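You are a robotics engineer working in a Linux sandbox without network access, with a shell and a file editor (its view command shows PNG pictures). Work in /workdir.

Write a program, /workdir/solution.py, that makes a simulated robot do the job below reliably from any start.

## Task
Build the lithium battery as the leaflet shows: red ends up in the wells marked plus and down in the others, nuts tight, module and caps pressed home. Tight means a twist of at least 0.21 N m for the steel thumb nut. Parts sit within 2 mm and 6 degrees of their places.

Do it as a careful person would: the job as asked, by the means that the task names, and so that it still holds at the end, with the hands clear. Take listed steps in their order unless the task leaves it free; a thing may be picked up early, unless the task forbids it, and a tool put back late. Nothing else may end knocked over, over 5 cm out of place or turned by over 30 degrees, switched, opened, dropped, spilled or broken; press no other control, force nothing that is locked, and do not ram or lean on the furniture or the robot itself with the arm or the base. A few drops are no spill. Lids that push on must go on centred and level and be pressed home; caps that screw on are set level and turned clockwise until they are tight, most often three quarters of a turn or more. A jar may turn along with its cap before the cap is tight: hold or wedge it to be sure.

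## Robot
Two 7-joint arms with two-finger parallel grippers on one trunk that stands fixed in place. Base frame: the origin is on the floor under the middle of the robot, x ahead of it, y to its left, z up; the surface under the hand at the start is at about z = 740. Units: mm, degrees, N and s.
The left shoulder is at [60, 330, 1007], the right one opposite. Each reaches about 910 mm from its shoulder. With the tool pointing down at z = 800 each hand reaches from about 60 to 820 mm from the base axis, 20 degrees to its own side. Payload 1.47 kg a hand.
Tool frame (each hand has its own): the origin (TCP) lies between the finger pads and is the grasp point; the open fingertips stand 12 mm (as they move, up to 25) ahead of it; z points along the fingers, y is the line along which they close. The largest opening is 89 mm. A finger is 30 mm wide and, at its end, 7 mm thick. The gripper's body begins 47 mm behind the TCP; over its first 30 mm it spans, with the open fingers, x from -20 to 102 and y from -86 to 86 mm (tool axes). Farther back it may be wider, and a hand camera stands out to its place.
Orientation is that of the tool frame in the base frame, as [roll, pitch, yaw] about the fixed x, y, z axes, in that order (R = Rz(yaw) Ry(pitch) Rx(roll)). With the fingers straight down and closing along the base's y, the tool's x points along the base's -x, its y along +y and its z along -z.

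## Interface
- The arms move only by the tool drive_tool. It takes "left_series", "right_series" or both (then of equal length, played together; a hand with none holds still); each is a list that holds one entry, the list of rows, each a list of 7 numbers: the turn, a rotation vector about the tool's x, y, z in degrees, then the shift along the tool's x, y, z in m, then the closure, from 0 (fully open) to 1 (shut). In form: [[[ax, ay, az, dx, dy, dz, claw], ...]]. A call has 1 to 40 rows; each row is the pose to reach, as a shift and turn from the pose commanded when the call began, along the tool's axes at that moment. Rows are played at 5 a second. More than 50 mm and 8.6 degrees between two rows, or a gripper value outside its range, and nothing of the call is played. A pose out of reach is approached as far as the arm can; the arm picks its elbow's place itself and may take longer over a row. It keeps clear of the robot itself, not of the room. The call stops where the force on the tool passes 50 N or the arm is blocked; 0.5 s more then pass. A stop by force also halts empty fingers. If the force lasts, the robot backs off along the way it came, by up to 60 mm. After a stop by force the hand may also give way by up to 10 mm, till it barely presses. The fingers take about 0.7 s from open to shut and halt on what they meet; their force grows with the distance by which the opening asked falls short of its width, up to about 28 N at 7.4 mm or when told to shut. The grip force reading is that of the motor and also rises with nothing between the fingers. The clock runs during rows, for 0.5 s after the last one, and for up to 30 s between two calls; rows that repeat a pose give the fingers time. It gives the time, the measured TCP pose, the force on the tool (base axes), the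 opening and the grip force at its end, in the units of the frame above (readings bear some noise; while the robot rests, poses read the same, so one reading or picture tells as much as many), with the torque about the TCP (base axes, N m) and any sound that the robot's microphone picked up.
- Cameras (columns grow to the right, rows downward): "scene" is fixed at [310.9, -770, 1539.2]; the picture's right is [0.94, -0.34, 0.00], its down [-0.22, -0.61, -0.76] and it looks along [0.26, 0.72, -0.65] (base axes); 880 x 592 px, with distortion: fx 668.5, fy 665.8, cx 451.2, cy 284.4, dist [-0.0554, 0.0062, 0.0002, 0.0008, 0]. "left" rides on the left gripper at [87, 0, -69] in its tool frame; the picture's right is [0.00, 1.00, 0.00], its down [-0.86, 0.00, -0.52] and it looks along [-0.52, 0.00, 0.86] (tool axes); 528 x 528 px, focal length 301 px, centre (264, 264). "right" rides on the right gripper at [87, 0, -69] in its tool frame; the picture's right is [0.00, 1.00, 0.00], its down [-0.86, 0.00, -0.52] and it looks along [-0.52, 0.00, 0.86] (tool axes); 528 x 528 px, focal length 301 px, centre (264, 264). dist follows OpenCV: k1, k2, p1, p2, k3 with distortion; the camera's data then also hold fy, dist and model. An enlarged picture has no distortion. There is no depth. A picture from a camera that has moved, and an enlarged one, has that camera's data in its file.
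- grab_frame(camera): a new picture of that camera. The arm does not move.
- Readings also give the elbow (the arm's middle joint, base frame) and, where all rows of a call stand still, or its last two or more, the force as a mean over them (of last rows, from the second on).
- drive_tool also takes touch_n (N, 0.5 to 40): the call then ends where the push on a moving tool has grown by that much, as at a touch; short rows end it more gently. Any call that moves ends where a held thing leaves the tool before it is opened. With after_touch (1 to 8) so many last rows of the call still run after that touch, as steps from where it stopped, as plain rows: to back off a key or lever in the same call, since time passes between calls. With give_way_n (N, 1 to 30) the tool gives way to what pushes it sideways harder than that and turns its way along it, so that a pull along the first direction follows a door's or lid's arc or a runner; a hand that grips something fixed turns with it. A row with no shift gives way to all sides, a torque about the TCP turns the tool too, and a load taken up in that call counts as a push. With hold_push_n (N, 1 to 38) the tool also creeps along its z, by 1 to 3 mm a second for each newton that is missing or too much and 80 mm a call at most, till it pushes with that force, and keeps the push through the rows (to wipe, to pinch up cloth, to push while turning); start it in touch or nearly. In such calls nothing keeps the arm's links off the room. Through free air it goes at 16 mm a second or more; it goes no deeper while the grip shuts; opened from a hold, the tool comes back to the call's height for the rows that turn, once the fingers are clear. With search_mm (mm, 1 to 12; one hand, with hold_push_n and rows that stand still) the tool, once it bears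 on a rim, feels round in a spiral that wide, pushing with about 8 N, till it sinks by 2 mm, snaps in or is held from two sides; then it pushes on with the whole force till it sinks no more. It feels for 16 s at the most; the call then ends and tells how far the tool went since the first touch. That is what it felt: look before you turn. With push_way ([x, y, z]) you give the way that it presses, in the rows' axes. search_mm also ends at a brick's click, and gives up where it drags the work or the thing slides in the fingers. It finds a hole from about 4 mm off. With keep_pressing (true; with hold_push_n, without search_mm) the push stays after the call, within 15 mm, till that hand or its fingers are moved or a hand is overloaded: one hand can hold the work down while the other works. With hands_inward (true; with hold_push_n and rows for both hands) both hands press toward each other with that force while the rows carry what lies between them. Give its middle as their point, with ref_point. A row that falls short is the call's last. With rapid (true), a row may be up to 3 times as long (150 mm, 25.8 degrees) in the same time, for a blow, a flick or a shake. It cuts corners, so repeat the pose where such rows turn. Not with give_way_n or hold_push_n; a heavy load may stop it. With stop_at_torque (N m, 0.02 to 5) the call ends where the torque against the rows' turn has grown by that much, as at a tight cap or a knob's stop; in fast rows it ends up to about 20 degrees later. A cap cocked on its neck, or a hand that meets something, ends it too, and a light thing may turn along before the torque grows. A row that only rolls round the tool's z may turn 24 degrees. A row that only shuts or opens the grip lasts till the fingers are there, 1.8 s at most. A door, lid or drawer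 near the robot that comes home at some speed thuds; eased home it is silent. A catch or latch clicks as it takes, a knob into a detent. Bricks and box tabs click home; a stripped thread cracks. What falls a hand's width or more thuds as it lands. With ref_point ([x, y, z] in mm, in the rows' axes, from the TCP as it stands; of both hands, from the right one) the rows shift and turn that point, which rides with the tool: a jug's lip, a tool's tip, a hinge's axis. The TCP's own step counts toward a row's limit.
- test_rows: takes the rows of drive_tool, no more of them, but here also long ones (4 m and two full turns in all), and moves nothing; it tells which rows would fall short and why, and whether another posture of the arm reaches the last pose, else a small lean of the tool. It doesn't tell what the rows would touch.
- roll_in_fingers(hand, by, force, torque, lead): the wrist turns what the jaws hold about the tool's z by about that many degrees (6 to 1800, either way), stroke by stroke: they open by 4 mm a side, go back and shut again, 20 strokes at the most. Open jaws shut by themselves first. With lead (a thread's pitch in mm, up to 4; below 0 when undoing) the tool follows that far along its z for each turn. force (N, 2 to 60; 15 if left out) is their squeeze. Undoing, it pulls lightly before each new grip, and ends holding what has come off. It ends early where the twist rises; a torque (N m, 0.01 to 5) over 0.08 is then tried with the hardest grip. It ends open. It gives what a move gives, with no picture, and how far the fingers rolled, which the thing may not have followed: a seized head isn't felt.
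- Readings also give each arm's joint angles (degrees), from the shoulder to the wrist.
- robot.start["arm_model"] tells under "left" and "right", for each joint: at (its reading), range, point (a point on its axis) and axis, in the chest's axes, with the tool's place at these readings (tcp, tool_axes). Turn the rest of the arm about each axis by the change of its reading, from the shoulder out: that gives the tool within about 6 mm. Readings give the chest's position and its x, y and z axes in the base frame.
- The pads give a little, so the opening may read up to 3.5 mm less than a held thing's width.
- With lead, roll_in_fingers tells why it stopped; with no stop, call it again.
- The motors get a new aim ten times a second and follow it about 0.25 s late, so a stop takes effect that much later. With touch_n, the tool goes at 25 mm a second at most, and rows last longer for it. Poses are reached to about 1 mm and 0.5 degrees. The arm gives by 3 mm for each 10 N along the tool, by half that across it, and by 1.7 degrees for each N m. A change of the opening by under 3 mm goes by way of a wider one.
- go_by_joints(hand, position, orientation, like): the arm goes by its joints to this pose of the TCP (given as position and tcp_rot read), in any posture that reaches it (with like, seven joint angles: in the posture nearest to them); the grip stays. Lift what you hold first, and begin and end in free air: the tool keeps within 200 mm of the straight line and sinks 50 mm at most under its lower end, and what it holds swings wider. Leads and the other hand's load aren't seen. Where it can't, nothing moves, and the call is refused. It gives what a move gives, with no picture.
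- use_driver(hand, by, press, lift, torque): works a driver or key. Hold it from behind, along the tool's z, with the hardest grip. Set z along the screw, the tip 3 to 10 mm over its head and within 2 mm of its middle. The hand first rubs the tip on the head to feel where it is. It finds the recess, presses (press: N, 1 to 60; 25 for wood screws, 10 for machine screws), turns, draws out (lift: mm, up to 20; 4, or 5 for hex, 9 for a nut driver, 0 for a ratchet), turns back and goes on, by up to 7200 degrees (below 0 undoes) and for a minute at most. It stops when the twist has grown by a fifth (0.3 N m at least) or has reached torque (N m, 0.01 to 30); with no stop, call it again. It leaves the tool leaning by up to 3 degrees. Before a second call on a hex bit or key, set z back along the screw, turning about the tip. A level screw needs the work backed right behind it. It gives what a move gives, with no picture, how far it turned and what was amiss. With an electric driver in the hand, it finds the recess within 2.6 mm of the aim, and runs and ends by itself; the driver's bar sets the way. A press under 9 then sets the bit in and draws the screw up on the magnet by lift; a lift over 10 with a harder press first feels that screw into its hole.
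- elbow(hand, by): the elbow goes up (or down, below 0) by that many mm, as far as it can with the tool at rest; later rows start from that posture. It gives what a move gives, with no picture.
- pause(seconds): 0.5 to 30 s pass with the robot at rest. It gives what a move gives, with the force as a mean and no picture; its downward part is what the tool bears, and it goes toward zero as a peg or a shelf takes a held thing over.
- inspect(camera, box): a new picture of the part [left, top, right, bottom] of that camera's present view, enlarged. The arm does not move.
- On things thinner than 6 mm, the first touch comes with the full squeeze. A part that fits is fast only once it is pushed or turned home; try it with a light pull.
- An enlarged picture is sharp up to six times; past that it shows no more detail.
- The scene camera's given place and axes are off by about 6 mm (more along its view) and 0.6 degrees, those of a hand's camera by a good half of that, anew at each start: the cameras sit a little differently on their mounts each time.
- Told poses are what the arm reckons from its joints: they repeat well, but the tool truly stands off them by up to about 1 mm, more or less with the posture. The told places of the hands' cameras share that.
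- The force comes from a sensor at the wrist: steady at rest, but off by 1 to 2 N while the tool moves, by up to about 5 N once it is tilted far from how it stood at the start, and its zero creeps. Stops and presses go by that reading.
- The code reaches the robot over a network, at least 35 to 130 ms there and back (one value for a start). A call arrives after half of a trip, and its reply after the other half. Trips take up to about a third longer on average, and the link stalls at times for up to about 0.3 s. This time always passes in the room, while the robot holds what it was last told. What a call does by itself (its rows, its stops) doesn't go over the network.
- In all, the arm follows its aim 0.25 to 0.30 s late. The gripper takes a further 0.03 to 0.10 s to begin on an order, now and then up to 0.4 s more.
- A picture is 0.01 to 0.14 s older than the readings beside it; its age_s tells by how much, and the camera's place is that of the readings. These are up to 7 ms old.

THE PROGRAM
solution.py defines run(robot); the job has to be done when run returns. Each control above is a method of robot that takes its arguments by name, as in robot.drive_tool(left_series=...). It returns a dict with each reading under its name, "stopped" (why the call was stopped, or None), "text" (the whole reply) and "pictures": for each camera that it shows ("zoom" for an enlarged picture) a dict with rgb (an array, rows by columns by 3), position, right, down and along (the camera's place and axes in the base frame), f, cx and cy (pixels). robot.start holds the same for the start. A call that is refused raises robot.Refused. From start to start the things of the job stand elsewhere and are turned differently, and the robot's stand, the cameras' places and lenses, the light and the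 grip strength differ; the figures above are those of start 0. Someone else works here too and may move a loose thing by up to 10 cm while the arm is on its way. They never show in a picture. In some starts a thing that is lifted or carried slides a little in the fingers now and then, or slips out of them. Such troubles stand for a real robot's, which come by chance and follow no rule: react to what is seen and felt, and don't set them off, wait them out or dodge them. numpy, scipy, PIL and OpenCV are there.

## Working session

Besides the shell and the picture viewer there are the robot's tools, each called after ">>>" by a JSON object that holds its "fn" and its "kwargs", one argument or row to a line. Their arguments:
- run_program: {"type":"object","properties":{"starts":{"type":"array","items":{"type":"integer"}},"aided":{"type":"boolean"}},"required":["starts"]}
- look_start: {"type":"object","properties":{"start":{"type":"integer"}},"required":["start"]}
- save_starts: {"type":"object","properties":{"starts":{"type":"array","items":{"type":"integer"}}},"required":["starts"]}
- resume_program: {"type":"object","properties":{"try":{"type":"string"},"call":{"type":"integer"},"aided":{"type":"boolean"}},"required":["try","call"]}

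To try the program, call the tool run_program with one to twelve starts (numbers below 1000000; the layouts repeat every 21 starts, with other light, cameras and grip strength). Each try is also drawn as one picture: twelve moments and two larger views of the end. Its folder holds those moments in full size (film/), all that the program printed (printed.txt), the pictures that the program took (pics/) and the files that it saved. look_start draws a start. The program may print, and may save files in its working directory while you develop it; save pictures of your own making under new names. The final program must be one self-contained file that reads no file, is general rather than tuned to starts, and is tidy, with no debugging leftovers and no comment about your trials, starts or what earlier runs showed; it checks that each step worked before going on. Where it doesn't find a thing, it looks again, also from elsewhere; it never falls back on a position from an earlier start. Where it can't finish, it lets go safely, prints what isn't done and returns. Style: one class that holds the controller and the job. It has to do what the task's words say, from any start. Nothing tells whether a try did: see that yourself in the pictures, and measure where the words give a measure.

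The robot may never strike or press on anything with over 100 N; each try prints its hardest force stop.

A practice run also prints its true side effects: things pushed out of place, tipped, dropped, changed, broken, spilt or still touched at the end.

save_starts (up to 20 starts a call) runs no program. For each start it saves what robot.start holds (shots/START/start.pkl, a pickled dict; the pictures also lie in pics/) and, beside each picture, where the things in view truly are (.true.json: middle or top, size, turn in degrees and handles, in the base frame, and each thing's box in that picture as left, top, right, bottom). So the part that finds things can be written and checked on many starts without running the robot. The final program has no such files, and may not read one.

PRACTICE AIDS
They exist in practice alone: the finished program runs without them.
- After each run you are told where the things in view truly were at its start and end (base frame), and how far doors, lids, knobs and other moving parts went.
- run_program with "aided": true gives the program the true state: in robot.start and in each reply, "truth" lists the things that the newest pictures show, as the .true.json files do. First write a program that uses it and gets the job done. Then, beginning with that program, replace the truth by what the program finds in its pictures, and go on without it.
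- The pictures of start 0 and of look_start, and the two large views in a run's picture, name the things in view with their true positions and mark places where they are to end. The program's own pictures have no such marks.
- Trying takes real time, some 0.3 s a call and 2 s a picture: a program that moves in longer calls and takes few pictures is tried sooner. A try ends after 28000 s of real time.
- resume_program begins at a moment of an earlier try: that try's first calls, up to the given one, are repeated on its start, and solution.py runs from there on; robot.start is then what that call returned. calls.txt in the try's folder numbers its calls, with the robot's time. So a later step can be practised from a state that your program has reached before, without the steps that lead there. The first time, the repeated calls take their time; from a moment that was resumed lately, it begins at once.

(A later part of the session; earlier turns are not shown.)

```bash
cd /workdir; cat src/c_sight.py src/d_find.py
```

```text
    # ------------------------------------------------------------ sight

    def make_view(self, picture, hand, tool, gap):
        """A picture in log RGB with its camera's pose; the hand's own pixels are blanked."""
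        told = np.eye(4)
        told[:3] = np.column_stack([picture[key] for key in ("right", "down", "along", "position")])
        view = Record(hand=hand, told=told, f=float(picture["f"]), centre=np.float32([picture["cx"], picture["cy"]]) - 0.5,
                      image=np.log(cv2.GaussianBlur(picture["rgb"].astype(np.float32), (0, 0), 0.8) + 10))
        solids = np.r_[finger_solids(gap), hand_solids(gap)[:7]] + [0, 0, 0, 1, 1, 1, 0]
        return self.blanked(view, [placed(tool, skin([solid], 8)) for solid in solids])

    def blanked(self, view, clouds):
        """The view without the pixels that clouds of points span."""
        blank, back = np.zeros(view.image.shape[:2], np.uint8), inverse(self.camera(view))
        for points in clouds:
            points = placed(back, points)
            pixels = np.clip(self.pixels(view, points[points[:, 2] > 10]), -3e4, 3e4)
            if len(pixels):
                cv2.fillConvexPoly(blank, cv2.convexHull(pixels.astype(np.int32)), 1)
        return Record(**{**vars(view), "image": np.where(blank[..., None], np.float32(np.nan), view.image)})

    def camera(self, view):
        return view.told @ self.mount[view.hand]

    @staticmethod
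    def pixels(view, points):
        return points[..., :2] * (view.f / np.maximum(points[..., 2:], 1e-3)) + view.centre

    def colours(self, view, points):
        """The picture's log RGB at points in the camera's axes; nan where it shows nothing."""
        pixels = self.pixels(view, points.reshape(-1, 3)).astype(np.float32)
        padded = np.resize(np.clip(pixels, -9, 9999), (len(pixels) // 1024 + 1, 1024, 2))
        values = cv2.remap(view.image, padded, None, cv2.INTER_LINEAR, borderValue=(np.nan,) * 3)
        return values.reshape(-1, 3)[:len(pixels)].reshape(points.shape)

    def hidden(self, view, points, things):
        """Which points lie behind the things."""
        eye, covered = self.camera(view)[:3, 3], np.zeros(len(points), bool)
        for thing in things:
            back = inverse(thing.pose)
            covered |= (entry(thing.shape.solids, placed(back, eye), spun(back, points - eye), 0.5) < 1).any(0)
        return covered

    @staticmethod
    def outline(samples, eyes):
        """For eyes in a shape's axes: which samples show, where, and their outward directions."""
        point, tangent, normal, behind = (samples[:, i:i + 3] for i in (0, 3, 6, 9))
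        sight = eyes[..., None, :] - point
        shows = ((sight * normal).sum(-1) >= 0) & ((sight * behind).sum(-1) <= 0)
        outward = np.cross(tangent, sight)
        outward /= length(outward)[..., None] + 1e-9
        return shows, point + outward * samples[:, 15:], outward

    @staticmethod
    def contrast(step, colour):
        """How well steps in relative brightness per channel go with the colours of their edges."""
        along = np.einsum("...i,...i", step, np.float32(colour))
        if colour.any(-1).all():
            return along
        return np.where(colour.any(-1), along, 1.5 * np.sqrt(np.einsum("...i,...i", step, step)))

    def evidence(self, model, turns, spots, views, reach):
        """How well the outline stands out for each spot and turn, comparing points `reach` inside and outside it."""
        samples = model.samples[np.linspace(0, len(model.samples) - 1, min(len(model.samples), 160)).astype(int)]
        (total, count), tiles = np.zeros((2, len(spots), len(turns))), (spots[:, :2] // 80) @ [1, 1000]
        for view in views:
            back = inverse(self.camera(view))
            centres, local = placed(back, spots).astype(np.float32), back @ turns
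            local[:, :3, 3] -= back[:3, 3]
            aside = abs(self.pixels(view, centres) - len(view.image) / 2).max(1)
            inside = aside < len(view.image) / 2 + view.f * model.size / abs(centres[:, 2])
            for tile in np.unique(tiles[inside]):
                batch = np.flatnonzero(inside & (tiles == tile))
                eyes = inverse(shifted(centres[batch].mean(0)) @ local)[:, :3, 3]
                shows, points, outward = self.outline(samples, eyes)
                eyes = eyes[np.nonzero(shows)[0]]
                shows[shows] = (entry(model.solids[:4], eyes, points[shows] - eyes, 0.5) > 1).all(0)
                rows, columns = np.nonzero(shows)
                points, outward = placed(local, points)[shows], spun(local, outward)[shows]
                inner, outer = (self.colours(view, centres[batch, None] + np.float32(points + side * outward))
                                for side in (-reach, reach))
                gain = np.clip(self.contrast(inner - outer, samples[columns, 12:15]), 0, 1)
                per_turn = np.eye(len(turns), dtype=np.float32)[rows]
                total[batch] += np.nan_to_num(gain) @ per_turn
                count[batch] += np.isfinite(gain) @ per_turn
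        return total / (count + 0.4 * len(samples))

    def match_edges(self, thing, view, reach, visible):
        """Looks across the outline for the picture's edges: points, directions, offsets, strengths, pixel sizes."""
        camera = self.camera(view)
        shows, points, outward = self.outline(thing.shape.samples, placed(inverse(thing.pose), camera[:3, 3]))
        shows &= visible
        points, outward = placed(thing.pose, points[shows]), spun(thing.pose, outward[shows])
        local, across = placed(inverse(camera), points), spun(inverse(camera), outward)
        pixel = abs(local[:, 2]) / view.f
        stride = np.maximum(reach / 10, 0.4 * pixel)[:, None]
        steps = np.arange(-13, 14)
        profile = np.exp(self.colours(view, local[:, None] + (stride * steps)[..., None] * across[:, None]))
        seen = np.isfinite(profile[:, 9:18]).all((1, 2))
        profile, stride = profile[seen], stride[seen]
        change = (profile[:, :-4] - profile[:, 4:]) / np.nanmean(profile, 1, keepdims=True)
        strength = np.nan_to_num(self.contrast(change, thing.shape.samples[shows][seen][:, None, 12:15]))
        before, at, after = strength[:, :-2], strength[:, 1:-1], strength[:, 2:]
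        peaks = np.where((at >= before) & (at >= after), np.clip(at, 0, 0.8) / (1 + (steps[3:-3] / 8) ** 2), 0)
        pick = np.arange(len(peaks)), peaks.argmax(1)
        between = (before - after)[pick] / np.minimum(2 * (before - 2 * at + after)[pick], -1e-6)
        offset = (steps[3:-3][pick[1]] + np.clip(between, -0.5, 0.5)) * stride[:, 0]
        return points[seen], outward[seen], offset, np.clip((peaks[pick] - 0.05) / 0.15, 0, 1), pixel[seen]

    def unhidden(self, thing, view, others):
        eye = placed(inverse(thing.pose), self.camera(view)[:3, 3])
        shows, points, _ = self.outline(thing.shape.samples, eye)
        points = placed(thing.pose, points)
        shows &= np.isfinite(self.colours(view, placed(inverse(self.camera(view)), points))[:, 0])
        if shows.any():
            near = [t for t in others if t is not thing
                    and length(t.pose[:2, 3] - thing.pose[:2, 3]) < t.shape.size + thing.shape.size + 100]
            shows[shows] = ~self.hidden(view, points[shows], near + [thing])
        return shows

    def fit(self, things, views, reach, doubt=(20, 20, 20, 20, 20, 20), axes=np.eye(4), hand=None):
        """Draws the things' outlines onto the pictures' edges, and with `hand` corrects that camera's mount too.

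        `doubt` says how far each pose may be off: shifts and turns about the given axes.
        Each thing gets its `quality` (the share of its outline found), `seen` and `merit`.
        """
        starts, size = [thing.pose for thing in things], 6 * len(things) + 6
        stiffness = np.kron(np.eye(2), axes[:3, :3]) @ np.diag(np.array(doubt, float) ** -2) @ np.kron(np.eye(2), axes[:3, :3].T)
        reaches = [reach, reach] + list(np.geomspace(reach, 0.8, int(1.5 * np.log2(reach)) + 2)[1:])
        for turn, reach in enumerate(reaches + [0.8]):
            if turn in (0, len(reaches) - 1):
                visible = [[self.unhidden(thing, view, self.things) for view in views] for thing in things]
            rows, found = [np.zeros((0, size + 3))], [[np.zeros(0)] for _ in things]
            for i, thing in enumerate(things):
                for view, mask in zip(views, visible[i]):
                    if not mask.any():
                        continue
                    points, outward, offset, strength, pixel = self.match_edges(thing, view, reach, mask)
                    row = np.zeros((len(points), size + 3))
                    row[:, 6 * i:6 * i + 6] = np.c_[outward, np.radians(np.cross(points - thing.pose[:3, 3], outward))]
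                    if view.hand == hand:
                        back = inverse(self.camera(view))
                        across = spun(back, outward)
                        row[:, -9:-3] = -np.c_[across, np.radians(np.cross(placed(back, points), across))]
                    row[:, -3:] = np.c_[offset, strength, np.hypot(0.6 * pixel, 0.15)]
                    rows.append(row)
                    found[i].append(strength * (abs(offset) < 0.45 + 1.2 * pixel))
            if turn == len(reaches):
                break
            rows = np.vstack(rows)
            slope, (offset, strength, noise) = rows[:, :-3], rows[:, -3:].T
            prior, pull = np.eye(size) * 1e-2, np.zeros(size)
            for i, (thing, start) in enumerate(zip(things, starts)):
                part = slice(6 * i, 6 * i + 6)
                prior[part, part] = 10 * stiffness
                pull[part] = 10 * stiffness @ np.r_[start[:3, 3] - thing.pose[:3, 3], turn_of(start @ inverse(thing.pose))]
            step, noise = np.zeros(size), np.maximum(noise, reach / 5)
            for _ in range(5):
                weight = strength / (noise ** 2 + (offset - slope @ step) ** 2)
                step = np.linalg.solve(slope.T * weight @ slope + prior, slope.T @ (weight * offset) + pull)
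            for thing, move in zip(things, step.reshape(-1, 6)):
                thing.pose = shifted(move[:3]) @ about(thing.pose, move[3:], thing.pose[:3, 3])
            if hand:
                self.mount[hand] = self.mount[hand] @ frame(step[-3:], step[-6:-3])
        for thing, hits in zip(things, map(np.concatenate, found)):
            thing.seen, thing.quality, thing.merit = len(hits), hits.sum() / max(len(hits), 1), (hits - 0.4).sum()

    def floor(self, points):
        """The height of the bare table or tray under points."""
        board, on_tray = SHAPES["tray"].solids[0], np.ones(points.shape[:-1], bool)
        for tray in self.of_kind("tray"):
            on_tray = (abs(placed(inverse(tray.pose), points)[..., :2]) < board[3:5]).all(-1)
        return TABLE + 2 * board[5] * on_tray

    def of_kind(self, kind):
        return [thing for thing in self.things if thing.kind == kind]

    def stands_out(self, model, spots, views):
        """How much more of the model's cue colour each spot shows than its surroundings."""
        around = turned(Z, np.arange(0, 360, 45))[:, :3, 0]
        probes = np.r_[[0 * Z], around[::2] * model.step, around * 1.25 * model.size]
        strength = np.zeros((len(views), len(spots)))
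        for view, row in zip(views, strength):
            points = placed(inverse(self.camera(view)), spots)
            inside = np.flatnonzero(np.isfinite(self.colours(view, points)[:, 0]))
            values = self.colours(view, points[inside, None] + spun(inverse(self.camera(view)), probes))
            steps = self.contrast(values[:, :5, None] - values[:, None, 5:], model.cue)
            row[inside] = np.nan_to_num(np.sort(steps, -1)[..., 2]).max(-1)
        return np.sort(strength, 0)[-2:].sum(0)

    def search(self, kind, views, centre, radius, count=1):
        """Adds up to `count` things of a kind that the views show within `radius` of a point, and returns them."""
        model = SHAPES[kind]
        spots = lattice(*[c + np.arange(-r, r + 1, model.step) for c, r in zip(centre, np.resize(radius, 2))], [0.0])
        spots[:, 2] = self.floor(spots) if kind not in ("tray", "leaflet") else TABLE
        turns = model.rests.copy()
        turns[:, 2, 3] = -spun(turns, model.hull)[..., 2].min(1)
        known = [placed(t.pose, corners) for t in self.things for corners in t.shape.corners[13 * (t.kind == "tray"):]]
        unexplained = [self.blanked(view, known) for view in views]
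        if model.cue is not None:
            spots = spots[Relief(self.things).under(spots) < spots[:, 2] + 12.5]
            spots = spots[self.stands_out(model, spots + turns[:, 2, 3].mean() * Z, unexplained) > 0.3]
        scores, trials = self.evidence(model, turns, spots, unexplained, 0.7 * model.step), []
        while len(trials) < 3 + 2 * count and scores.max(initial=0) > 0.1:
            near = np.flatnonzero(length(spots - spots[scores.max(1).argmax()]) < 0.5 * model.size + 2 * model.step)
            local, least, rivals = scores[near], 0.6 * scores.max(), []
            scores[near] = 0
            while len(rivals) < (6 if count < 3 and model.size < 100 else 3) and local.max() > least:
                spot, turn = np.unravel_index(local.argmax(), local.shape)
                rivals.append(self.polish(kind, shifted(spots[near[spot]]) @ turns[turn], views))
                axes = [2] if model.rotary else [0, 2]
                alike = angle_between(turns[:, :3].mT[:, axes], turns[turn, :3].T[axes]).max(1) < 32
                local[np.ix_(spots[near, 2] == spots[near[spot], 2], alike)] = 0
            trials.append(max(rivals, key=lambda thing: thing.merit))
        found = []
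        for trial in sorted(trials, key=lambda trial: -trial.quality * trial.seen / (trial.seen + 20)):
            if len(found) < count and self.sure(trial) and not any(self.overlap(trial, thing) for thing in self.things):
                found.append(trial)
                self.things.append(trial)
        return found

    def polish(self, kind, pose, views):
        """Refines a rough pose on its rest, or off it where that fits clearly better."""
        model = SHAPES[kind]
        spots = pose[:3, 3] + lattice(*[np.linspace(-0.6, 0.6, 5) * model.step] * 2, [0])
        turns = turned(Z, np.linspace(-1, 1, 7) * np.degrees(1.2 * model.step / model.size)) @ shifted(-pose[:3, 3]) @ pose
        scores = self.evidence(model, turns, spots, views, 0.4 * model.step)
        spot, turn = np.unravel_index(scores.argmax(), scores.shape)
        thing = Record(kind=kind, shape=model, pose=shifted(spots[spot]) @ turns[turn])
        self.fit([thing], views, 0.6 * model.step, RESTING)
        if model.size < 100 and 0.25 < thing.quality < 0.85:
            leaning = Record(**vars(thing))
            self.fit([leaning], views, model.step, LOOSE)
            if leaning.quality > max(thing.quality + 0.12, 0.6):
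                return leaning
        return thing

    @staticmethod
    def sure(thing):
        return thing.quality > 0.3 and thing.seen > 12

    @staticmethod
    def overlap(thing, other):
        """Whether a good part of a thing lies inside another."""
        points = placed(inverse(other.pose) @ thing.pose, 0.7 * thing.shape.hull)
        solids = other.shape.solids[:1 if other.kind == "tray" else None, None]
        offsets = abs(points - solids[..., :3]) / solids[..., 3:6]
        inside = (offsets < 1).all(-1) & (length(offsets[..., :2]) * solids[..., 6] < 1)
        return inside.any(0).mean() > 0.12
```

```bash
cd /workdir; cat dev/off.py dev/t3.py dev/t5.py dev/t8.py dev/both.sh; cat dev/kin.py; cat dev/model.py | head -c 3000
```

```text
"""offline harness"""
import sys; sys.path.insert(0,'/workdir/dev')
from ds import *
import time
src=''.join(open(f).read() for f in sorted(glob.glob('/workdir/src/*.py')))
open('/workdir/dev/built.py','w').write(src)
from built import *
def toolof(d):
    p,r=d['tcp'][d['hand']]; F=np.eye(4); F[:3,:3]=Rotation.from_euler('xyz',r,degrees=True).as_matrix(); F[:3,3]=p; return F
def bare():
    b=BatteryBuilder.__new__(BatteryBuilder); b.mount={h:np.eye(4) for h in HANDS}; b.things=[]; return b
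def mk(b,d,gap=88.8):
    v=b.make_view(d,d['hand'],toolof(d),gap); v.name=d['name']; return v
def thing(kind,pose): return Record(kind=kind,shape=SHAPES[kind],pose=pose)
def show(b,v,things,gamma=.7):
    im=(255*(np.clip(np.nan_to_num(np.exp(v.image)-10,nan=90),0,255)/255)**gamma).astype('B')[:,:,::-1].copy()
    for t in things:
        m=b.unhidden(t,v,b.things)
        if not m.any(): continue
        P,O,off,st,px=b.match_edges(t,v,.8,m)
        uv=b.pixels(v,placed(inverse(b.camera(v)),P)); ok=st*(abs(off)<.45+1.2*px)>.5
        for u,o in zip(uv,ok): cv2.circle(im,tuple((u*16).astype(int).tolist()),20,(0,255,0) if o else (255,0,255),-1,cv2.LINE_AA,4)
    return im
def desc(t): return f"{t.kind} {t.pose[:3,3]} {turn_of(t.pose)} q{t.quality:.2f} n{t.seen}"
def rigid(F): return np.r_[F[:3,3],turn_of(F)]
from off import *
import pickle
def station(l,verbose=True):
    D=data(l); b=bare(); t0=time.time()
    V0=[mk(b,D['R_first'])]
    H,=b.search('holder',V0,(590,-10),170)
    L,=b.search('lid',V0,placed(H.pose,-160*X)[:2],160); t1=time.time()
    q=H.quality,L.quality
    for h in HANDS[::-1]:
        V=[mk(b,D[f'{h}_cal{k}']) for k in range(4)]+[mk(b,D[f'{h}_holder'])]
        for t in (H,L): b.settle(t)
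        b.fit([H,L],V,8,doubt=(9,9,.1,.1,.1,5),hand=h)
    V=[mk(b,D[n]) for n in ('R_first','left_zone0_full','right_zone0_full','left_zone1_full')]
    T=b.search('tray',V,placed(H.pose,-75*X)[:2],100); t2=time.time()
    F=b.search('leaflet',V,placed(H.pose,185*X)[:2],(80,350))
    if verbose: print(l,np.array(q),'%.1f %.1f'%(t1-t0,t2-t1),H.pose[:2,3],[desc(t) for t in T+F])
    return D,b,V
if __name__=='__main__':
    ims=[]
    for l in range(21):
        D,b,V=station(l); pickle.dump((b.mount,[(t.kind,t.pose) for t in b.things]),open(f'/workdir/dev/st{l}.pkl','wb'))
        if l in (7,16): ims+=[show(b,mk(b,D[n]),b.things[2:]) for n in ('left_zone0','right_zone0_1','right_zone0_3')]
    cv2.imwrite('/workdir/view/a.png',mont(ims,3))
from tune import *
def nice(t):
    P=t.pose; return f"{t.kind[:3]}({P[0,3]:.0f},{P[1,3]:.0f},{P[2,3]-740:.0f}) t{angle_between(P[:3,2],Z):.0f} q{t.quality:.1f}"
def survey(l):
    b=restore(l); D=data(l); T=b.of_kind('tray')[0]; out=[]
    VL=[mk(b,D[n]) for n in D if n.startswith('left_zone')]
    VR=[mk(b,D[n]) for n in D if n.startswith('right_zone') and n!='right_zone1_full']
    tm=[]
    for kind,V,c,r,n in (('divider',VR,(10,-200),110,1),('cell',VL+VR,(20,200),(290,330),12),('module',VR,(20,-200),(290,330),1),('red cap',VR,(20,-200),(290,330),1),('black cap',VR,(20,-200),(290,330),1),('nut',VR,(20,-200),(290,330),2)):
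        t0=time.time(); F=b.search(kind,V,placed(T.pose,np.r_[c,0.])[:2],r,n); tm.append(time.time()-t0)
        tr=[t for t in truth(l) if kind in t['name'].split()[-1]]
        if kind=='cell':
            bad=[]
            for t in tr:
                e=[length(f.pose[:3,3]-t['centre'])+abs(angle_between(f.pose[:3,2],Z)-t['tilt'])/5 for f in F]
                if min(e)>4: bad.append((t['tilt'],round(float(min(e)),1)))
            out.append(f"cells {len(F)} minq {min(f.quality for f in F):.2f} {bad or ''}")
        else:
            for f in F: out.append(f'd{f.quality:.1f}' if kind=='divider' else nice(f)+(' e%.1f/%.0f'%min((length(f.pose[:3,3]-t['centre']),t['tilt']) for t in tr) if tr else ''))
            if len(F)<n: out.append('MISSING '+kind)
    print(l,np.array(tm).round(0),' | '.join(out),flush=True)
    pickle.dump([(t.kind,t.pose) for t in b.things],open(f'/workdir/dev/sv{l}.pkl','wb'))
    return b,D
if __name__=='__main__':
    for l in map(int,sys.argv[1:]): survey(l)
from tune import *
def surveyed(l):
    b=restore(l); b.things=[thing(*t) for t in pickle.load(open(f'/workdir/dev/sv{l}.pkl','rb'))]; return b
def overlays(b,D,t,half,n=190,k=2):
    out=[]
    for name,d in D.items():
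        if name.startswith('right_zone') and 'full' not in name and crop(d,t.pose[:3,3],half*1.3) is not None:
            d=dict(d); v=mk(b,d); d['rgb']=show(b,v,[t])[:,:,::-1]; out.append((name[10],crop(d,t.pose[:3,3],half,n)))
    o={a:c for a,c in out}
    return [o.get(a,np.zeros((n,n,3),'B')) for a in '01']
if __name__=='__main__':
    ims=[]
    for l in (1,7,8,9,13,14,18,20,6,12,16,0):
        b=surveyed(l); ims+=overlays(b,data(l),b.of_kind('module')[0],50,220)
    for l,k in ((12,'black cap'),(11,'red cap'),(13,'red cap'),(1,'black cap')):
        b=surveyed(l); ims+=overlays(b,data(l),b.of_kind(k)[0],25,220)
    cv2.imwrite('/workdir/view/a.png',mont(ims,8))
#!/bin/bash
export OMP_NUM_THREADS=1 OPENBLAS_NUM_THREADS=1
python3 $1 0 1 2 3 4 5 6 7 8 9 10 > /tmp/a.txt 2>&1 &  sleep 1.5; python3 $1 11 12 13 14 15 16 17 18 19 20 > /tmp/b.txt 2>&1; wait; cat /tmp/a.txt /tmp/b.txt
def turn(axis, deg):
    return Rot.from_rotvec(np.asarray(axis, float) * np.radians(deg)).as_matrix()
class Arm:
    def __init__(s, m, chest):
        s.at=np.array(m['at']); s.lim=np.array(m['range']); s.pt=np.array(m['point'])+chest; s.ax=np.array(m['axis']); s.ax/=np.linalg.norm(s.ax,axis=1)[:,None]
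        s.tcp=np.array(m['tcp'])+chest; s.R=Rot.from_matrix(np.array(m['tool_axes']).T).as_matrix()
        s.side=np.sign(s.pt[0,1])
    def fk(s,q):
        Rs=Rot.from_rotvec(s.ax*np.radians(q-s.at)[:,None]).as_matrix()
        R=np.eye(3); t=np.zeros(3); P=np.zeros((7,3)); A=np.zeros((7,3))
        for i in range(7):
            P[i]=R@s.pt[i]+t; A[i]=R@s.ax[i]
            R=R@Rs[i]; t=P[i]-R@s.pt[i]
        return R@s.tcp+t,R@s.R,P,A
    def ik(s,p,R,seed=None):
        d=p-s.pt[0]
        q=np.array([-s.side*np.degrees(np.arctan2(d[1],d[0])),10,0,90,0,80,0.]) if seed is None else np.array(seed,float)
        if seed is None:
            E=s.fk(q)[1].T@R; q[6]=np.degrees(np.arctan2(E[1,0]-E[0,1],E[0,0]+E[1,1]))*np.sign(s.ax[6]@s.R[:,2])
        free=[0,1,3,4,5,6]
        for it in range(40):
            t,Q,P,A=s.fk(q)
            e=np.r_[p-t,200*Rot.from_matrix(R@Q.T).as_rotvec()]
            if np.abs(e).max()<0.05: break
            J=np.c_[np.cross(A,t-P),200*A].T[:,free]
            dq=np.linalg.solve(J.T@J+100*np.eye(6),J.T@e); dq*=min(1,0.4/np.abs(dq).max())
            q[free]+=np.degrees(dq)
        else: return None
        q[6]=(q[6]+180)%360-180
        return q
class Dev2(Dev):
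    def __init__(s,robot):
        Dev.__init__(s,robot); s.arm={h:Arm(robot.start['arm_model'][h],np.array([0,0,1007.])) for h in ('left','right')}
    def jgo(s,h,p,R):
        p=np.array(p,float); q=s.arm[h].ik(p,R.as_matrix()); t=time.time(); t0=s.r['time_s']
        try: r=s.robot.go_by_joints(hand=h,position=p.tolist(),orientation=R.as_euler('xyz',degrees=True).tolist(),like=q.tolist())
        except s.robot.Refused as e: print('REFUSED',e,q); return
        s.r.update(r); a,Q=s.pose(h)
        print('jgo',h,p,'err',np.round(a-p,1),np.round((Q*R.inv()).as_rotvec(degrees=True),2),'q',np.round(q),'dq',np.round(np.array(r[h+'_joint angles'])-q,1),'dt %.1f real %.1f'%(r['time_s']-t0,time.time()-t),r['stopped'] or '')
        return r
    def show(s,h): print('   ',h,'J',s.r[h+'_joint angles'],'t',s.r['time_s'])
np.set_printoptions(suppress=True,precision=2,linewidth=200)
def ori(heading,tilt=0.0): return down(heading+180,tilt)
def viewpose(target,heading,tilt,slant,dist):
    """camera at dist from target; ray is slant degrees off vertical (camera displaced toward heading)."""
    R=ori(heading,tilt); a=np.radians(heading); s=np.radians(slant)
    c=np.array(target,float)+dist*np.array([np.cos(a)*np.sin(s),np.sin(a)*np.sin(s),np.cos(s)])
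    return c-R.apply([87,0,-69]),R
ARM_MODEL={'left': {'at': [72.1, -25.77, -42.25, 122.51, -17.36, 77.7, -143.28], 'range': [[-175.0, 175.0], [-116.0, 118.0], [-175.0, 175.0], [-3.0, 181.0], [-175.0, 175.0], [-95.0, 178.0], [-175.0, 175.0]], 'point': [[60.0, 330.0, 0.0], [60.0, 330.0, 0.0], [20.9, 451.2, 263.9], [65.2, 428.7, 280.8], [360.2, 238.2, 280.2], [360.2, 238.2, 280.2], [421.2, 192.8, 183.2]], 'axis': [[0.0, 0.0, -1.0], [0.9516, 0.3073, 0.0], [0.1336, -0.4137, -0.9006], [0.5184, 0.8037, -0.2922], [-0.7841, 0.5831, 0.2127], [0.5966, 0.8025, -0.0008], [0.0002, 0.0009, 1.0]], 'slides': [False, False, False, False, False, False, False], 'tcp': [421.1, 192.7, 33.4], 'tool_axes': [[-1.0, -0.0016, 0.0002], [-0.0016, 1.0, -0.0009], [-0.0002, -0.0009, -1.0]]}, 'right': {'at': [92.07, -37.41, -52.39, 117.55, -28.87, 87.72, -132.62], 'range': [[-175.0, 175.0], [-116.0, 118.0], [-175.0, 175.0], [-3.0, 181.0], [-175.0, 175.0], [-95.0, 178.0], [-175.0, 175.0]], 'point': [[60.0, -330.0, 0.0], [60.0, -330.0, 0.0], [66.4, -507.9, 232.7], [107.1, -480.9, 252.2], [367.9, -252.3, 306.8], [367.9, -252.3, 306.8], [419.5, -196.3, 209.9]], 'axis': [[0.0, 0.0, 1.0], [-0.9993, -0.0362, 0.0], [0.022, -0.6071, 0.7943], [-0.6327, 0.6067, 0.4812], [0.6761, 0.7358, -0.0386], [-0.7363, 0.6766, -0.0014], [0.0018, -0.0002, -1.0]], 'slides': [False, False, False, False, False, False, False], 'tcp': [419.8, -196.4, 60.1], 'tool_axes': [[-1.0, -0.0007, -0.0018], [-0.0007, 1.0, -0.0002], [0.0018, -0.0002, -1.0]]}}
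```

```bash
cd /workdir; cat dev/base.py dev/xp.py dev/x5.py; cat dev/tune.py | head -40
```

```text
import numpy as np, cv2, time, pickle
from scipy.spatial.transform import Rotation as Rot

def down(yaw=0.0, tilt=0.0):
    """yaw 0: camera toward the robot. tilt>0: camera side goes up."""
    return Rot.from_euler('z', yaw, degrees=True) * Rot.from_euler('y', 180, degrees=True) * Rot.from_euler('y', tilt, degrees=True)

class Dev:
    def __init__(s, robot):
        s.robot=robot; s.r=dict(robot.start); s.claw={'left':0,'right':0}; s.log=[]
    def pose(s,h):
        return np.array(s.r[h+'_position'],float), Rot.from_euler('xyz', s.r[h+'_tcp_rot'], degrees=True)
    def rows(s,h,pts,step=45,astep=8):
        p0,R0=s.pose(h); rows=[]; p,R=p0,R0
        for q,Q in pts:
            q=np.array(q,float); rv=(R.inv()*Q).as_rotvec()
            n=max(1,int(np.ceil(max(np.linalg.norm(q-p)/step,np.degrees(np.linalg.norm(rv))/astep))))
            for k in range(1,n+1):
                Rk=R*Rot.from_rotvec(rv*k/n); pk=p+(q-p)*k/n
                rows.append(list((R0.inv()*Rk).as_rotvec(degrees=True))+list(R0.inv().apply(pk-p0)/1000)+[s.claw[h]])
            p,R=q,Q
        return [[float(v) for v in r] for r in rows]
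    def drive(s,h,rows,**k):
        r=s.robot.drive_tool(**{h+'_series':[rows]},**k); s.r.update(r); return r
    def go(s,h,p,R=None,step=45,**k):
        if R is None: R=s.pose(h)[1]
        r=s.drive(h,s.rows(h,[(p,R)],step),**k)
        q,Q=s.pose(h)
        print('go',h,np.round(p,1),'err',np.round(q-p,1),np.round((Q*R.inv()).as_rotvec(degrees=True),2),'F',r[h+'_ft_force'],r['stopped'] or '')
        return r
    def grip(s,h,c):
        s.claw[h]=c; r=s.drive(h,[[0,0,0,0,0,0,c]]); print('grip',c,r[h+'_finger_gap'],r[h+'_finger_force'],r['time_s']); return r
    def keep(s,name,pic,h):
        d=dict(pic); d['name']=name; d['hand']=h; d['tcp']={k:(s.r[k+'_position'],s.r[k+'_tcp_rot']) for k in ('left','right')}
        cv2.imwrite(name+'.png',pic['rgb'][:,:,::-1]); d.pop('rgb'); s.log.append(d); pickle.dump(s.log,open('log.pkl','wb'))
        return pic
    def frame(s,h,name):
        return s.keep(name,s.robot.grab_frame(camera=h)['pictures'][h],h)
    def zoom(s,h,P,half,name):
        p,R=s.pose(h); c=p+R.apply([87,0,-69])
        ax=R.apply([[0,1,0],[-.8557,0,-.5174],[-.5174,0,.8557]]); v=ax@(np.array(P)-c)
        u=264+300.6*v[:2]/v[2]; w=300.6*half/v[2]
        box=[int(max(0,u[0]-w)),int(max(0,u[1]-w)),int(min(528,u[0]+w)),int(min(528,u[1]+w))]
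        z=s.robot.inspect(camera=h,box=box); print(name,box,z['text'],z['pictures']['zoom']['rgb'].shape)
        return s.keep(name,z['pictures']['zoom'],h)
class X(Dev2):
    def __init__(s,robot):
        if 'arm_model' not in robot.start: robot.start['arm_model']=ARM_MODEL
        Dev2.__init__(s,robot)
        for h in ('left','right'):
            if s.r[h+'_finger_gap']<85: s.claw[h]=1.0 if s.r[h+'_finger_force']>10 else 1-s.r[h+'_finger_gap']/88.9
    def J(s,h,p,R):
        p=np.array(p,float); q=s.arm[h].ik(p,R.as_matrix())
        r=s.robot.go_by_joints(hand=h,position=p.tolist(),orientation=R.as_euler('xyz',degrees=True).tolist(),like=q.tolist()); s.r.update(r)
        if r['stopped']: print('J stopped',r['stopped'])
        s.cmd=getattr(s,'cmd',{}); s.cmd[h]=(p,R)
    def M(s,h,p,R=None,step=45,note=None,hold=0,**k):
        """rows relative to the last commanded pose"""
        p0,R0=s.cmd[h]; R=R0 if R is None else R; p=np.array(p,float)
        rv=(R0.inv()*R).as_rotvec(degrees=True); dp=R0.inv().apply(p-p0)
        n=max(1,int(np.ceil(max(np.linalg.norm(dp)/step,np.linalg.norm(rv)/8))))
        rows=[[float(v) for v in np.r_[rv*i/n,dp*i/n/1000,s.claw[h]]] for i in range(1,n+1)]
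        rows+=rows[-1:]*hold
        r=s.drive(h,rows,**k); q,Q=s.pose(h)
        s.cmd[h]=(q,Q) if (r['stopped'] or 'hold_push_n' in k or 'give_way_n' in k) else (p,R)
        if note is not None: print(note,'to',p,'err',q-p,(Q*R.inv()).as_rotvec(degrees=True),'F',r[h+'_ft_force'],'M',r[h+'_moment'],'gap',r[h+'_finger_gap'],'t',r['time_s'],r['stopped'] or '', s.extra(r))
        return r
    def extra(s,r):
        return [l for l in r['text'].split('\n') if not l.startswith(('left_','right_','chest','time_s','truth','left joints','right joints','stopped')) and l.strip()]
    def G(s,h,gap,note=None):
        s.claw[h]=1-gap/88.9; r=s.drive(h,[[0,0,0,0,0,0,s.claw[h]]])
        if note is not None: print(note,'gap',r[h+'_finger_gap'],'f',r[h+'_finger_force'],'F',r[h+'_ft_force'],'t',r['time_s'],s.extra(r))
    def exit(s):
        A=s.arm['left']; q=np.array(s.r['left_joint angles']); q[0]+=20; q[6]+=30
        s.J('right',[450,-330,1100],ori(0,0)); p,R=A.fk(q)[:2]
        s.r.update(s.robot.go_by_joints(hand='left',position=p.tolist(),orientation=Rot.from_matrix(R).as_euler('xyz',degrees=True).tolist(),like=q.tolist()))
        s.J('left',[520,200,1100],ori(0,0))
    def shot(s,h,P,half,name,heading,tilt,slant,dist):
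        s.J(h,*viewpose(P,heading,tilt,slant,dist)); s.zoom(h,P,half,name)
def run(robot):
    import contextlib,traceback
    with contextlib.redirect_stdout(open('out.txt','w')):
        try: go(X(robot))
        except Exception: traceback.print_exc(file=__import__('sys').stdout)
Z=np.array([0,0,1.])
def go(d):
    H=np.array([485,-39,0.]); L=np.array([325,-39,0.]); d.exit()
    d.J('left',[450,330,1100],ori(0,0)); h='right'
    def press(P,name,top):
        d.M(h,P+(top+40)*Z); d.G(h,0); d.M(h,P+(top+18)*Z,step=3,touch_n=4,note=name+' touch')
        for f in (10,20,30,38): d.M(h,d.cmd[h][0],hold=5,hold_push_n=f,note=f'{name} press {f}')
        d.M(h,P+900*Z)
    M=np.array([404,-353,0.]); d.J(h,M+900*Z,ori(85,0)); d.G(h,48); d.M(h,M+(777-13+25)*Z); d.G(h,0,'grip'); d.M(h,M+900*Z); d.zoom(h,d.pose(h)[0]-25*Z,50,'mod_in')
    d.J(h,L+900*Z,ori(90,0)); d.M(h,L+825*Z,note='over'); d.zoom(h,d.pose(h)[0]-25*Z,50,'mod_over'); d.M(h,L+804*Z,step=2,touch_n=4,note='mod touch')
    for f in (8,16,24,32): d.M(h,d.cmd[h][0],hold=5,hold_push_n=f,note=f'mod push {f}')
    d.zoom(h,d.pose(h)[0]-25*Z,50,'mod_on'); d.G(h,45); d.M(h,L+850*Z); press(L,'mod',794.5)
    for n,C,S in (('k',np.array([382,-454.5,0]),L+[-33,98,0]),('r',np.array([577.5,-112,0]),L+[-33,-98,0])):
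        d.G(h,40); d.J(h,C+900*Z,ori(-45,0)); d.M(h,C+773*Z); d.G(h,0,'grip'); d.G(h,40); d.M(h,C+900*Z,ori(45,0)); d.M(h,C+773*Z); d.G(h,0,'grip'); d.M(h,C+900*Z)
        d.J(h,S+900*Z,ori(45,0)); d.M(h,S+820*Z,note='over'); d.zoom(h,d.pose(h)[0]-25*Z,35,f'cap{n}_over'); d.M(h,S+795*Z,step=2,touch_n=4,note='cap touch')
        for f in (6,12,18,26): d.M(h,d.cmd[h][0],hold=5,hold_push_n=f,note=f'cap push {f}')
        d.zoom(h,d.pose(h)[0]-25*Z,35,f'cap{n}_on'); d.G(h,40); d.M(h,S+850*Z); press(S,'cap',786)
    d.G(h,80); d.shot(h,L+[-33,-98,775],40,'side_r',-60,-25,60,250); d.shot(h,L+[0,0,785],50,'side_m',0,-20,55,330)
    N,S=np.array([291,-417,0.]),H+[0,-137,0]
    d.J(h,N+900*Z,ori(0,0)); d.G(h,45); d.M(h,N+776*Z); d.G(h,0,'grip'); d.M(h,N+950*Z)
    d.J(h,S+950*Z,ori(20+120,0)); print(d.r[h+'_joint angles']); d.M(h,S+895*Z,note='over')
    d.M(h,S+865*Z,step=3,touch_n=5,note='nut on')
    def show(n,r): print(n,d.pose(h)[0],r[h+'_tcp_rot'],r[h+'_joint angles'],r[h+'_finger_gap'],r[h+'_ft_force'],r[h+'_moment'],r['time_s'],r['stopped'],d.extra(r))
    dz=240/360*1.25/1000; o=1-36/88.9; c=1-23/88.9
    for i in range(6):
        rows=[[0,0,24.*k-.01,0,0,dz*k/10,c] for k in range(1,11)]
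        show('turn',d.drive(h,rows,**(dict(hold_push_n=2) if i<2 else {})))
        rows=[[0,0,0,0,0,0,o]]+[[0,0,-24.*k+.01,0,0,0,o] for k in range(1,11)]+[[0,0,-239.99,0,0,0,c]]
        show('back',d.drive(h,rows))
        if i in (0,5): d.zoom(h,d.pose(h)[0]-25*Z,35,f'nut{i}')
from off import *
import pickle
def restore(l):
    b=bare(); b.mount,T=pickle.load(open(f'/workdir/dev/st{l}.pkl','rb')); b.things=[thing(*t) for t in T]; return b
def tune(fn,p,cases,reaches=(6,4,3,2,1.5,1,.8,.8),refit=None):
    """cases: (b,pose,views); fn(p)->pieces"""
    p=np.array(p,float); cases=[list(c) for c in cases]
    def sh(p):
        P=fn(p); return shape(P+[block(0,0,-500,-499,1,1)],rests=np.eye(4)[None])
    for reach in reaches:
        S=[sh(p)]+[sh(p+1e-3*e) for e in np.eye(len(p))]; A=[];B=[];W=[]
        for c in cases:
            b,pose,V=c; t=Record(shape=S[0],pose=pose,kind='')
            if refit is not None: b.fit([t],V,max(reach/2,1),refit); c[1]=pose=t.pose
            for v in V:
                m=b.unhidden(t,v,b.things)
                if not m.any(): continue
                eye=placed(inverse(pose),b.camera(v)[:3,3]); O=[b.outline(s.samples,eye) for s in S]
                P,out,off,st,px=b.match_edges(t,v,reach,m)
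                idx=np.array([length(placed(pose,O[0][1])-q).argmin() for q in P],int)
                A.append(np.array([((o[1]-O[0][1])*O[0][2]).sum(1)[idx]*1e3 for o in O[1:]]).T);B.append(off);W.append(st)
        A=np.vstack(A);B=np.concatenate(B);W=np.concatenate(W); d=np.zeros(len(p))
        for _ in range(6):
            w=W/(max(.3,reach/5)**2+(B-A@d)**2); d=np.linalg.solve(A.T*w@A+.05*np.eye(len(p)),A.T@(w*B))
        p+=d
    print(p,'median|r| %.2f'%np.median(abs(B-A@d)),'n',len(B),'strength %.2f'%W.mean()); return p
```

View /workdir/start0/pics/000_scene.png

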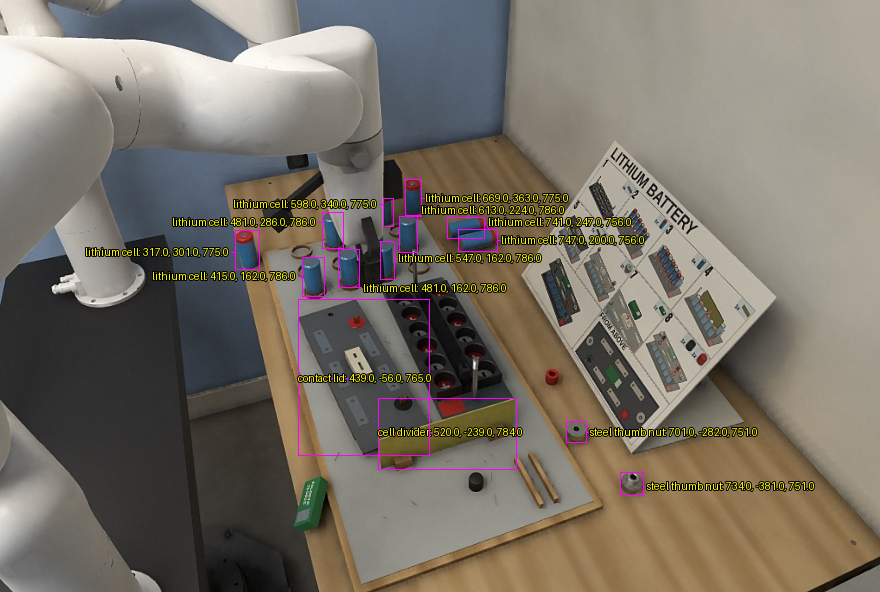

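```bash
cd /workdir; cat dev/p7.py; cat dev/ds.py; cat dev/x3.py | head -50; ls runs | tail -30
```

```text
def run(robot):
    import io, contextlib
    with contextlib.redirect_stdout(open('out.txt','w')): bad=go(robot)
    print(bad)
def go(robot):
    d=Dev2(robot); bad=[]
    def J(h,p,R):
        if d.arm[h].ik(np.array(p,float),R.as_matrix()) is None: bad.append(('noik',h,np.round(p))); return
        r=d.jgo(h,p,R)
        if r is None or r['stopped']: bad.append((h,np.round(p),r and r['stopped']))
    T=np.array([t for t in robot.start['truth'] if 'divider' in t['name']][0]['centre']); H=T+[65,200,-24]
    lid=np.array([t for t in robot.start['truth'] if 'lid' in t['name']][0]['centre'])
    def cam(c,hd,tilt): R=ori(hd,tilt); return np.array(c,float)-R.apply([87,0,-69]),R
    A=d.arm['left']; q=np.array(d.r['left_joint angles']); q[0]+=20; q[6]+=30
    J('right',*cam([560,-200,1270],0,10)); d.frame('right','R_first')
    p,R=A.fk(q)[:2]
    r=robot.go_by_joints(hand='left',position=p.tolist(),orientation=Rot.from_matrix(R).as_euler('xyz',degrees=True).tolist(),like=q.tolist()); d.r.update(r)
    J('left',[520,200,1100],ori(0,0)); J('left',[450,330,1100],ori(0,0))
    for h,s in (('right',-1),('left',1)):
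        az=np.degrees(np.arctan2(lid[1]-s*330,lid[0]-60))
        for k,(dh,tilt,slant,dist) in enumerate([(100,0,12,330),(0,0,15,330),(0,40,-8,330),(-100,0,12,330)]):
            J(h,*viewpose(lid,az+dh,tilt,slant,dist)); d.zoom(h,lid,175,f'{h}_cal{k}')
        c=H+[0,0,330]; v=c[:2]-[60,s*330]; n=np.linalg.norm(v); c[:2]-=v/n*max(0,n-700)
        J(h,*cam(c,np.degrees(np.arctan2(v[1],v[0])),31)); d.zoom(h,H,175,f'{h}_holder')
        Z=H+([-55,215,0] if s>0 else [-55,-215,0])
        for k,(dx,dy) in enumerate([(60,-s*70),(20,s*110)]):
            J(h,*cam(Z+[dx,dy,500],0,12)); d.frame(h,f'{h}_zone{k}_full')
            if s>0: d.zoom(h,Z,270,f'{h}_zone{k}')
            else:
                for i,(a,b) in enumerate([(1,1),(1,-1),(-1,1),(-1,-1)]): d.zoom(h,Z+[a*120,b*120,0],135,f'{h}_zone{k}_{i}')
        if s<0: J(h,[450,-330,1100],ori(0,0))
    return bad
import sys; sys.path.insert(0,'/workdir/dev')
from geo import *; from mont import mont; from lay import truth
import glob,functools
np.set_printoptions(suppress=True,precision=2,linewidth=200)
def data(l):
    r=glob.glob(f'/workdir/runs/01[01]_start{105+l}')[0].split('/')[-1]
    return {d['name']:d for d in load(r)}
def crop(d,P,half,n=130):
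    P=np.array(P,float); u=proj(d,P); r=d['f']*half/((P-d['position'])@d['along'])
    if min(u)<r*.6 or max(u)>528-r*.6: return None
    M=np.array([[n/2/r,0,n/2-u[0]*n/2/r],[0,n/2/r,n/2-u[1]*n/2/r]])
    return cv2.warpAffine(d['rgb'][:,:,::-1],M,(n,n),flags=cv2.INTER_CUBIC)
def go(d):
    T=np.array([420,-239,784.]); H=np.array([485,-39,0.]); L=np.array([325,-39,0.])
    d.J('left',[450,330,1100],ori(0,0)); h='right'
    R=ori(0,0); d.J(h,T+130*Z,R); d.G(h,20)
    d.M(h,[T[0],T[1],817-14+25]); d.G(h,0,'grip'); d.M(h,T+200*Z)
    R=ori(90,0); d.J(h,H+984*Z,R)
    C=H+[0,100,784]; arm=np.array([0,-100,77.]); t=Rot.from_euler('x',-3,degrees=True)
    d.M(h,C+[0,-3,20]+t.apply(arm),t*R,note='over'); d.M(h,C+[0,-3,0]+t.apply(arm),step=5,touch_n=4,note='corner')
    d.M(h,C+[0,1,0]+t.apply(arm),step=2,hold=2,note='slide'); d.M(h,C+[0,.5,-3]+arm,R,step=2,hold=2,note='level'); d.frame(h,'div_level')
    d.M(h,H+826*Z,step=5,touch_n=8,note='div in'); d.frame(h,'div_done')
    d.G(h,12,'open'); d.M(h,H+900*Z)
    d.J(h,L+900*Z,R); d.G(h,40); d.M(h,L+(765.5+25)*Z); d.G(h,0,'grip'); d.M(h,L+930*Z)
    d.M(h,H+900*Z,note='over',hold=2); d.M(h,H+855*Z,step=3,touch_n=8,note='lid on'); d.frame(h,'lid_on')
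    d.M(h,d.cmd[h][0],hold=3,hold_push_n=10,note='press'); d.G(h,40,'open'); d.M(h,H+950*Z)
    d.shot(h,H+[0,-137,845],45,'studR',-90,0,55,220)
    for k,(N,S) in enumerate(((np.array([291,-417,0.]),H+[0,-137,0]),(np.array([228,-153,0.]),H+[0,137,0]))):
        R=ori(45,0); d.J(h,N+900*Z,R); d.G(h,45); d.M(h,N+776*Z); d.G(h,0,'grip'); d.M(h,N+950*Z)
        d.J(h,S+950*Z,R); d.zoom(h,d.pose(h)[0]-25*Z,40,f'nut_in{k}'); d.M(h,S+895*Z,note='over'); d.zoom(h,d.pose(h)[0]-25*Z,40,f'nut_over{k}')
        d.M(h,S+865*Z,step=3,touch_n=5,note='nut on'); d.zoom(h,d.pose(h)[0]-25*Z,40,f'nut_on{k}')
        if k==0: d.M(h,d.cmd[h][0],hold=3,hold_push_n=6,search_mm=3,note='search')
        for i in range(3):
            r=d.robot.roll_in_fingers(hand=h,by=720 if i==0 else 1800,lead=2,torque=0.3); d.r.update(r)
            print('roll',d.pose(h)[0],r[h+'_tcp_rot'],r[h+'_finger_gap'],r[h+'_ft_force'],r[h+'_moment'],r['time_s'],r['stopped'],d.extra(r)); d.zoom(h,d.pose(h)[0]-25*Z,40,f'nut_roll{k}{i}')
            if r['stopped']: break
        d.cmd[h]=d.pose(h); d.claw[h]=.5; d.M(h,S+950*Z)
009_start5
009_start6
009_start7
010_start105
010_start106
010_start107
010_start108
010_start109
010_start110
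010_start111
010_start112
010_start113
010_start114
010_start115
010_start116
011_start117
011_start118
011_start119
011_start120
011_start121
011_start122
011_start123
011_start124
011_start125
012_start16
013_start16
014_start16
015_start16
016_start16
017_start16
```

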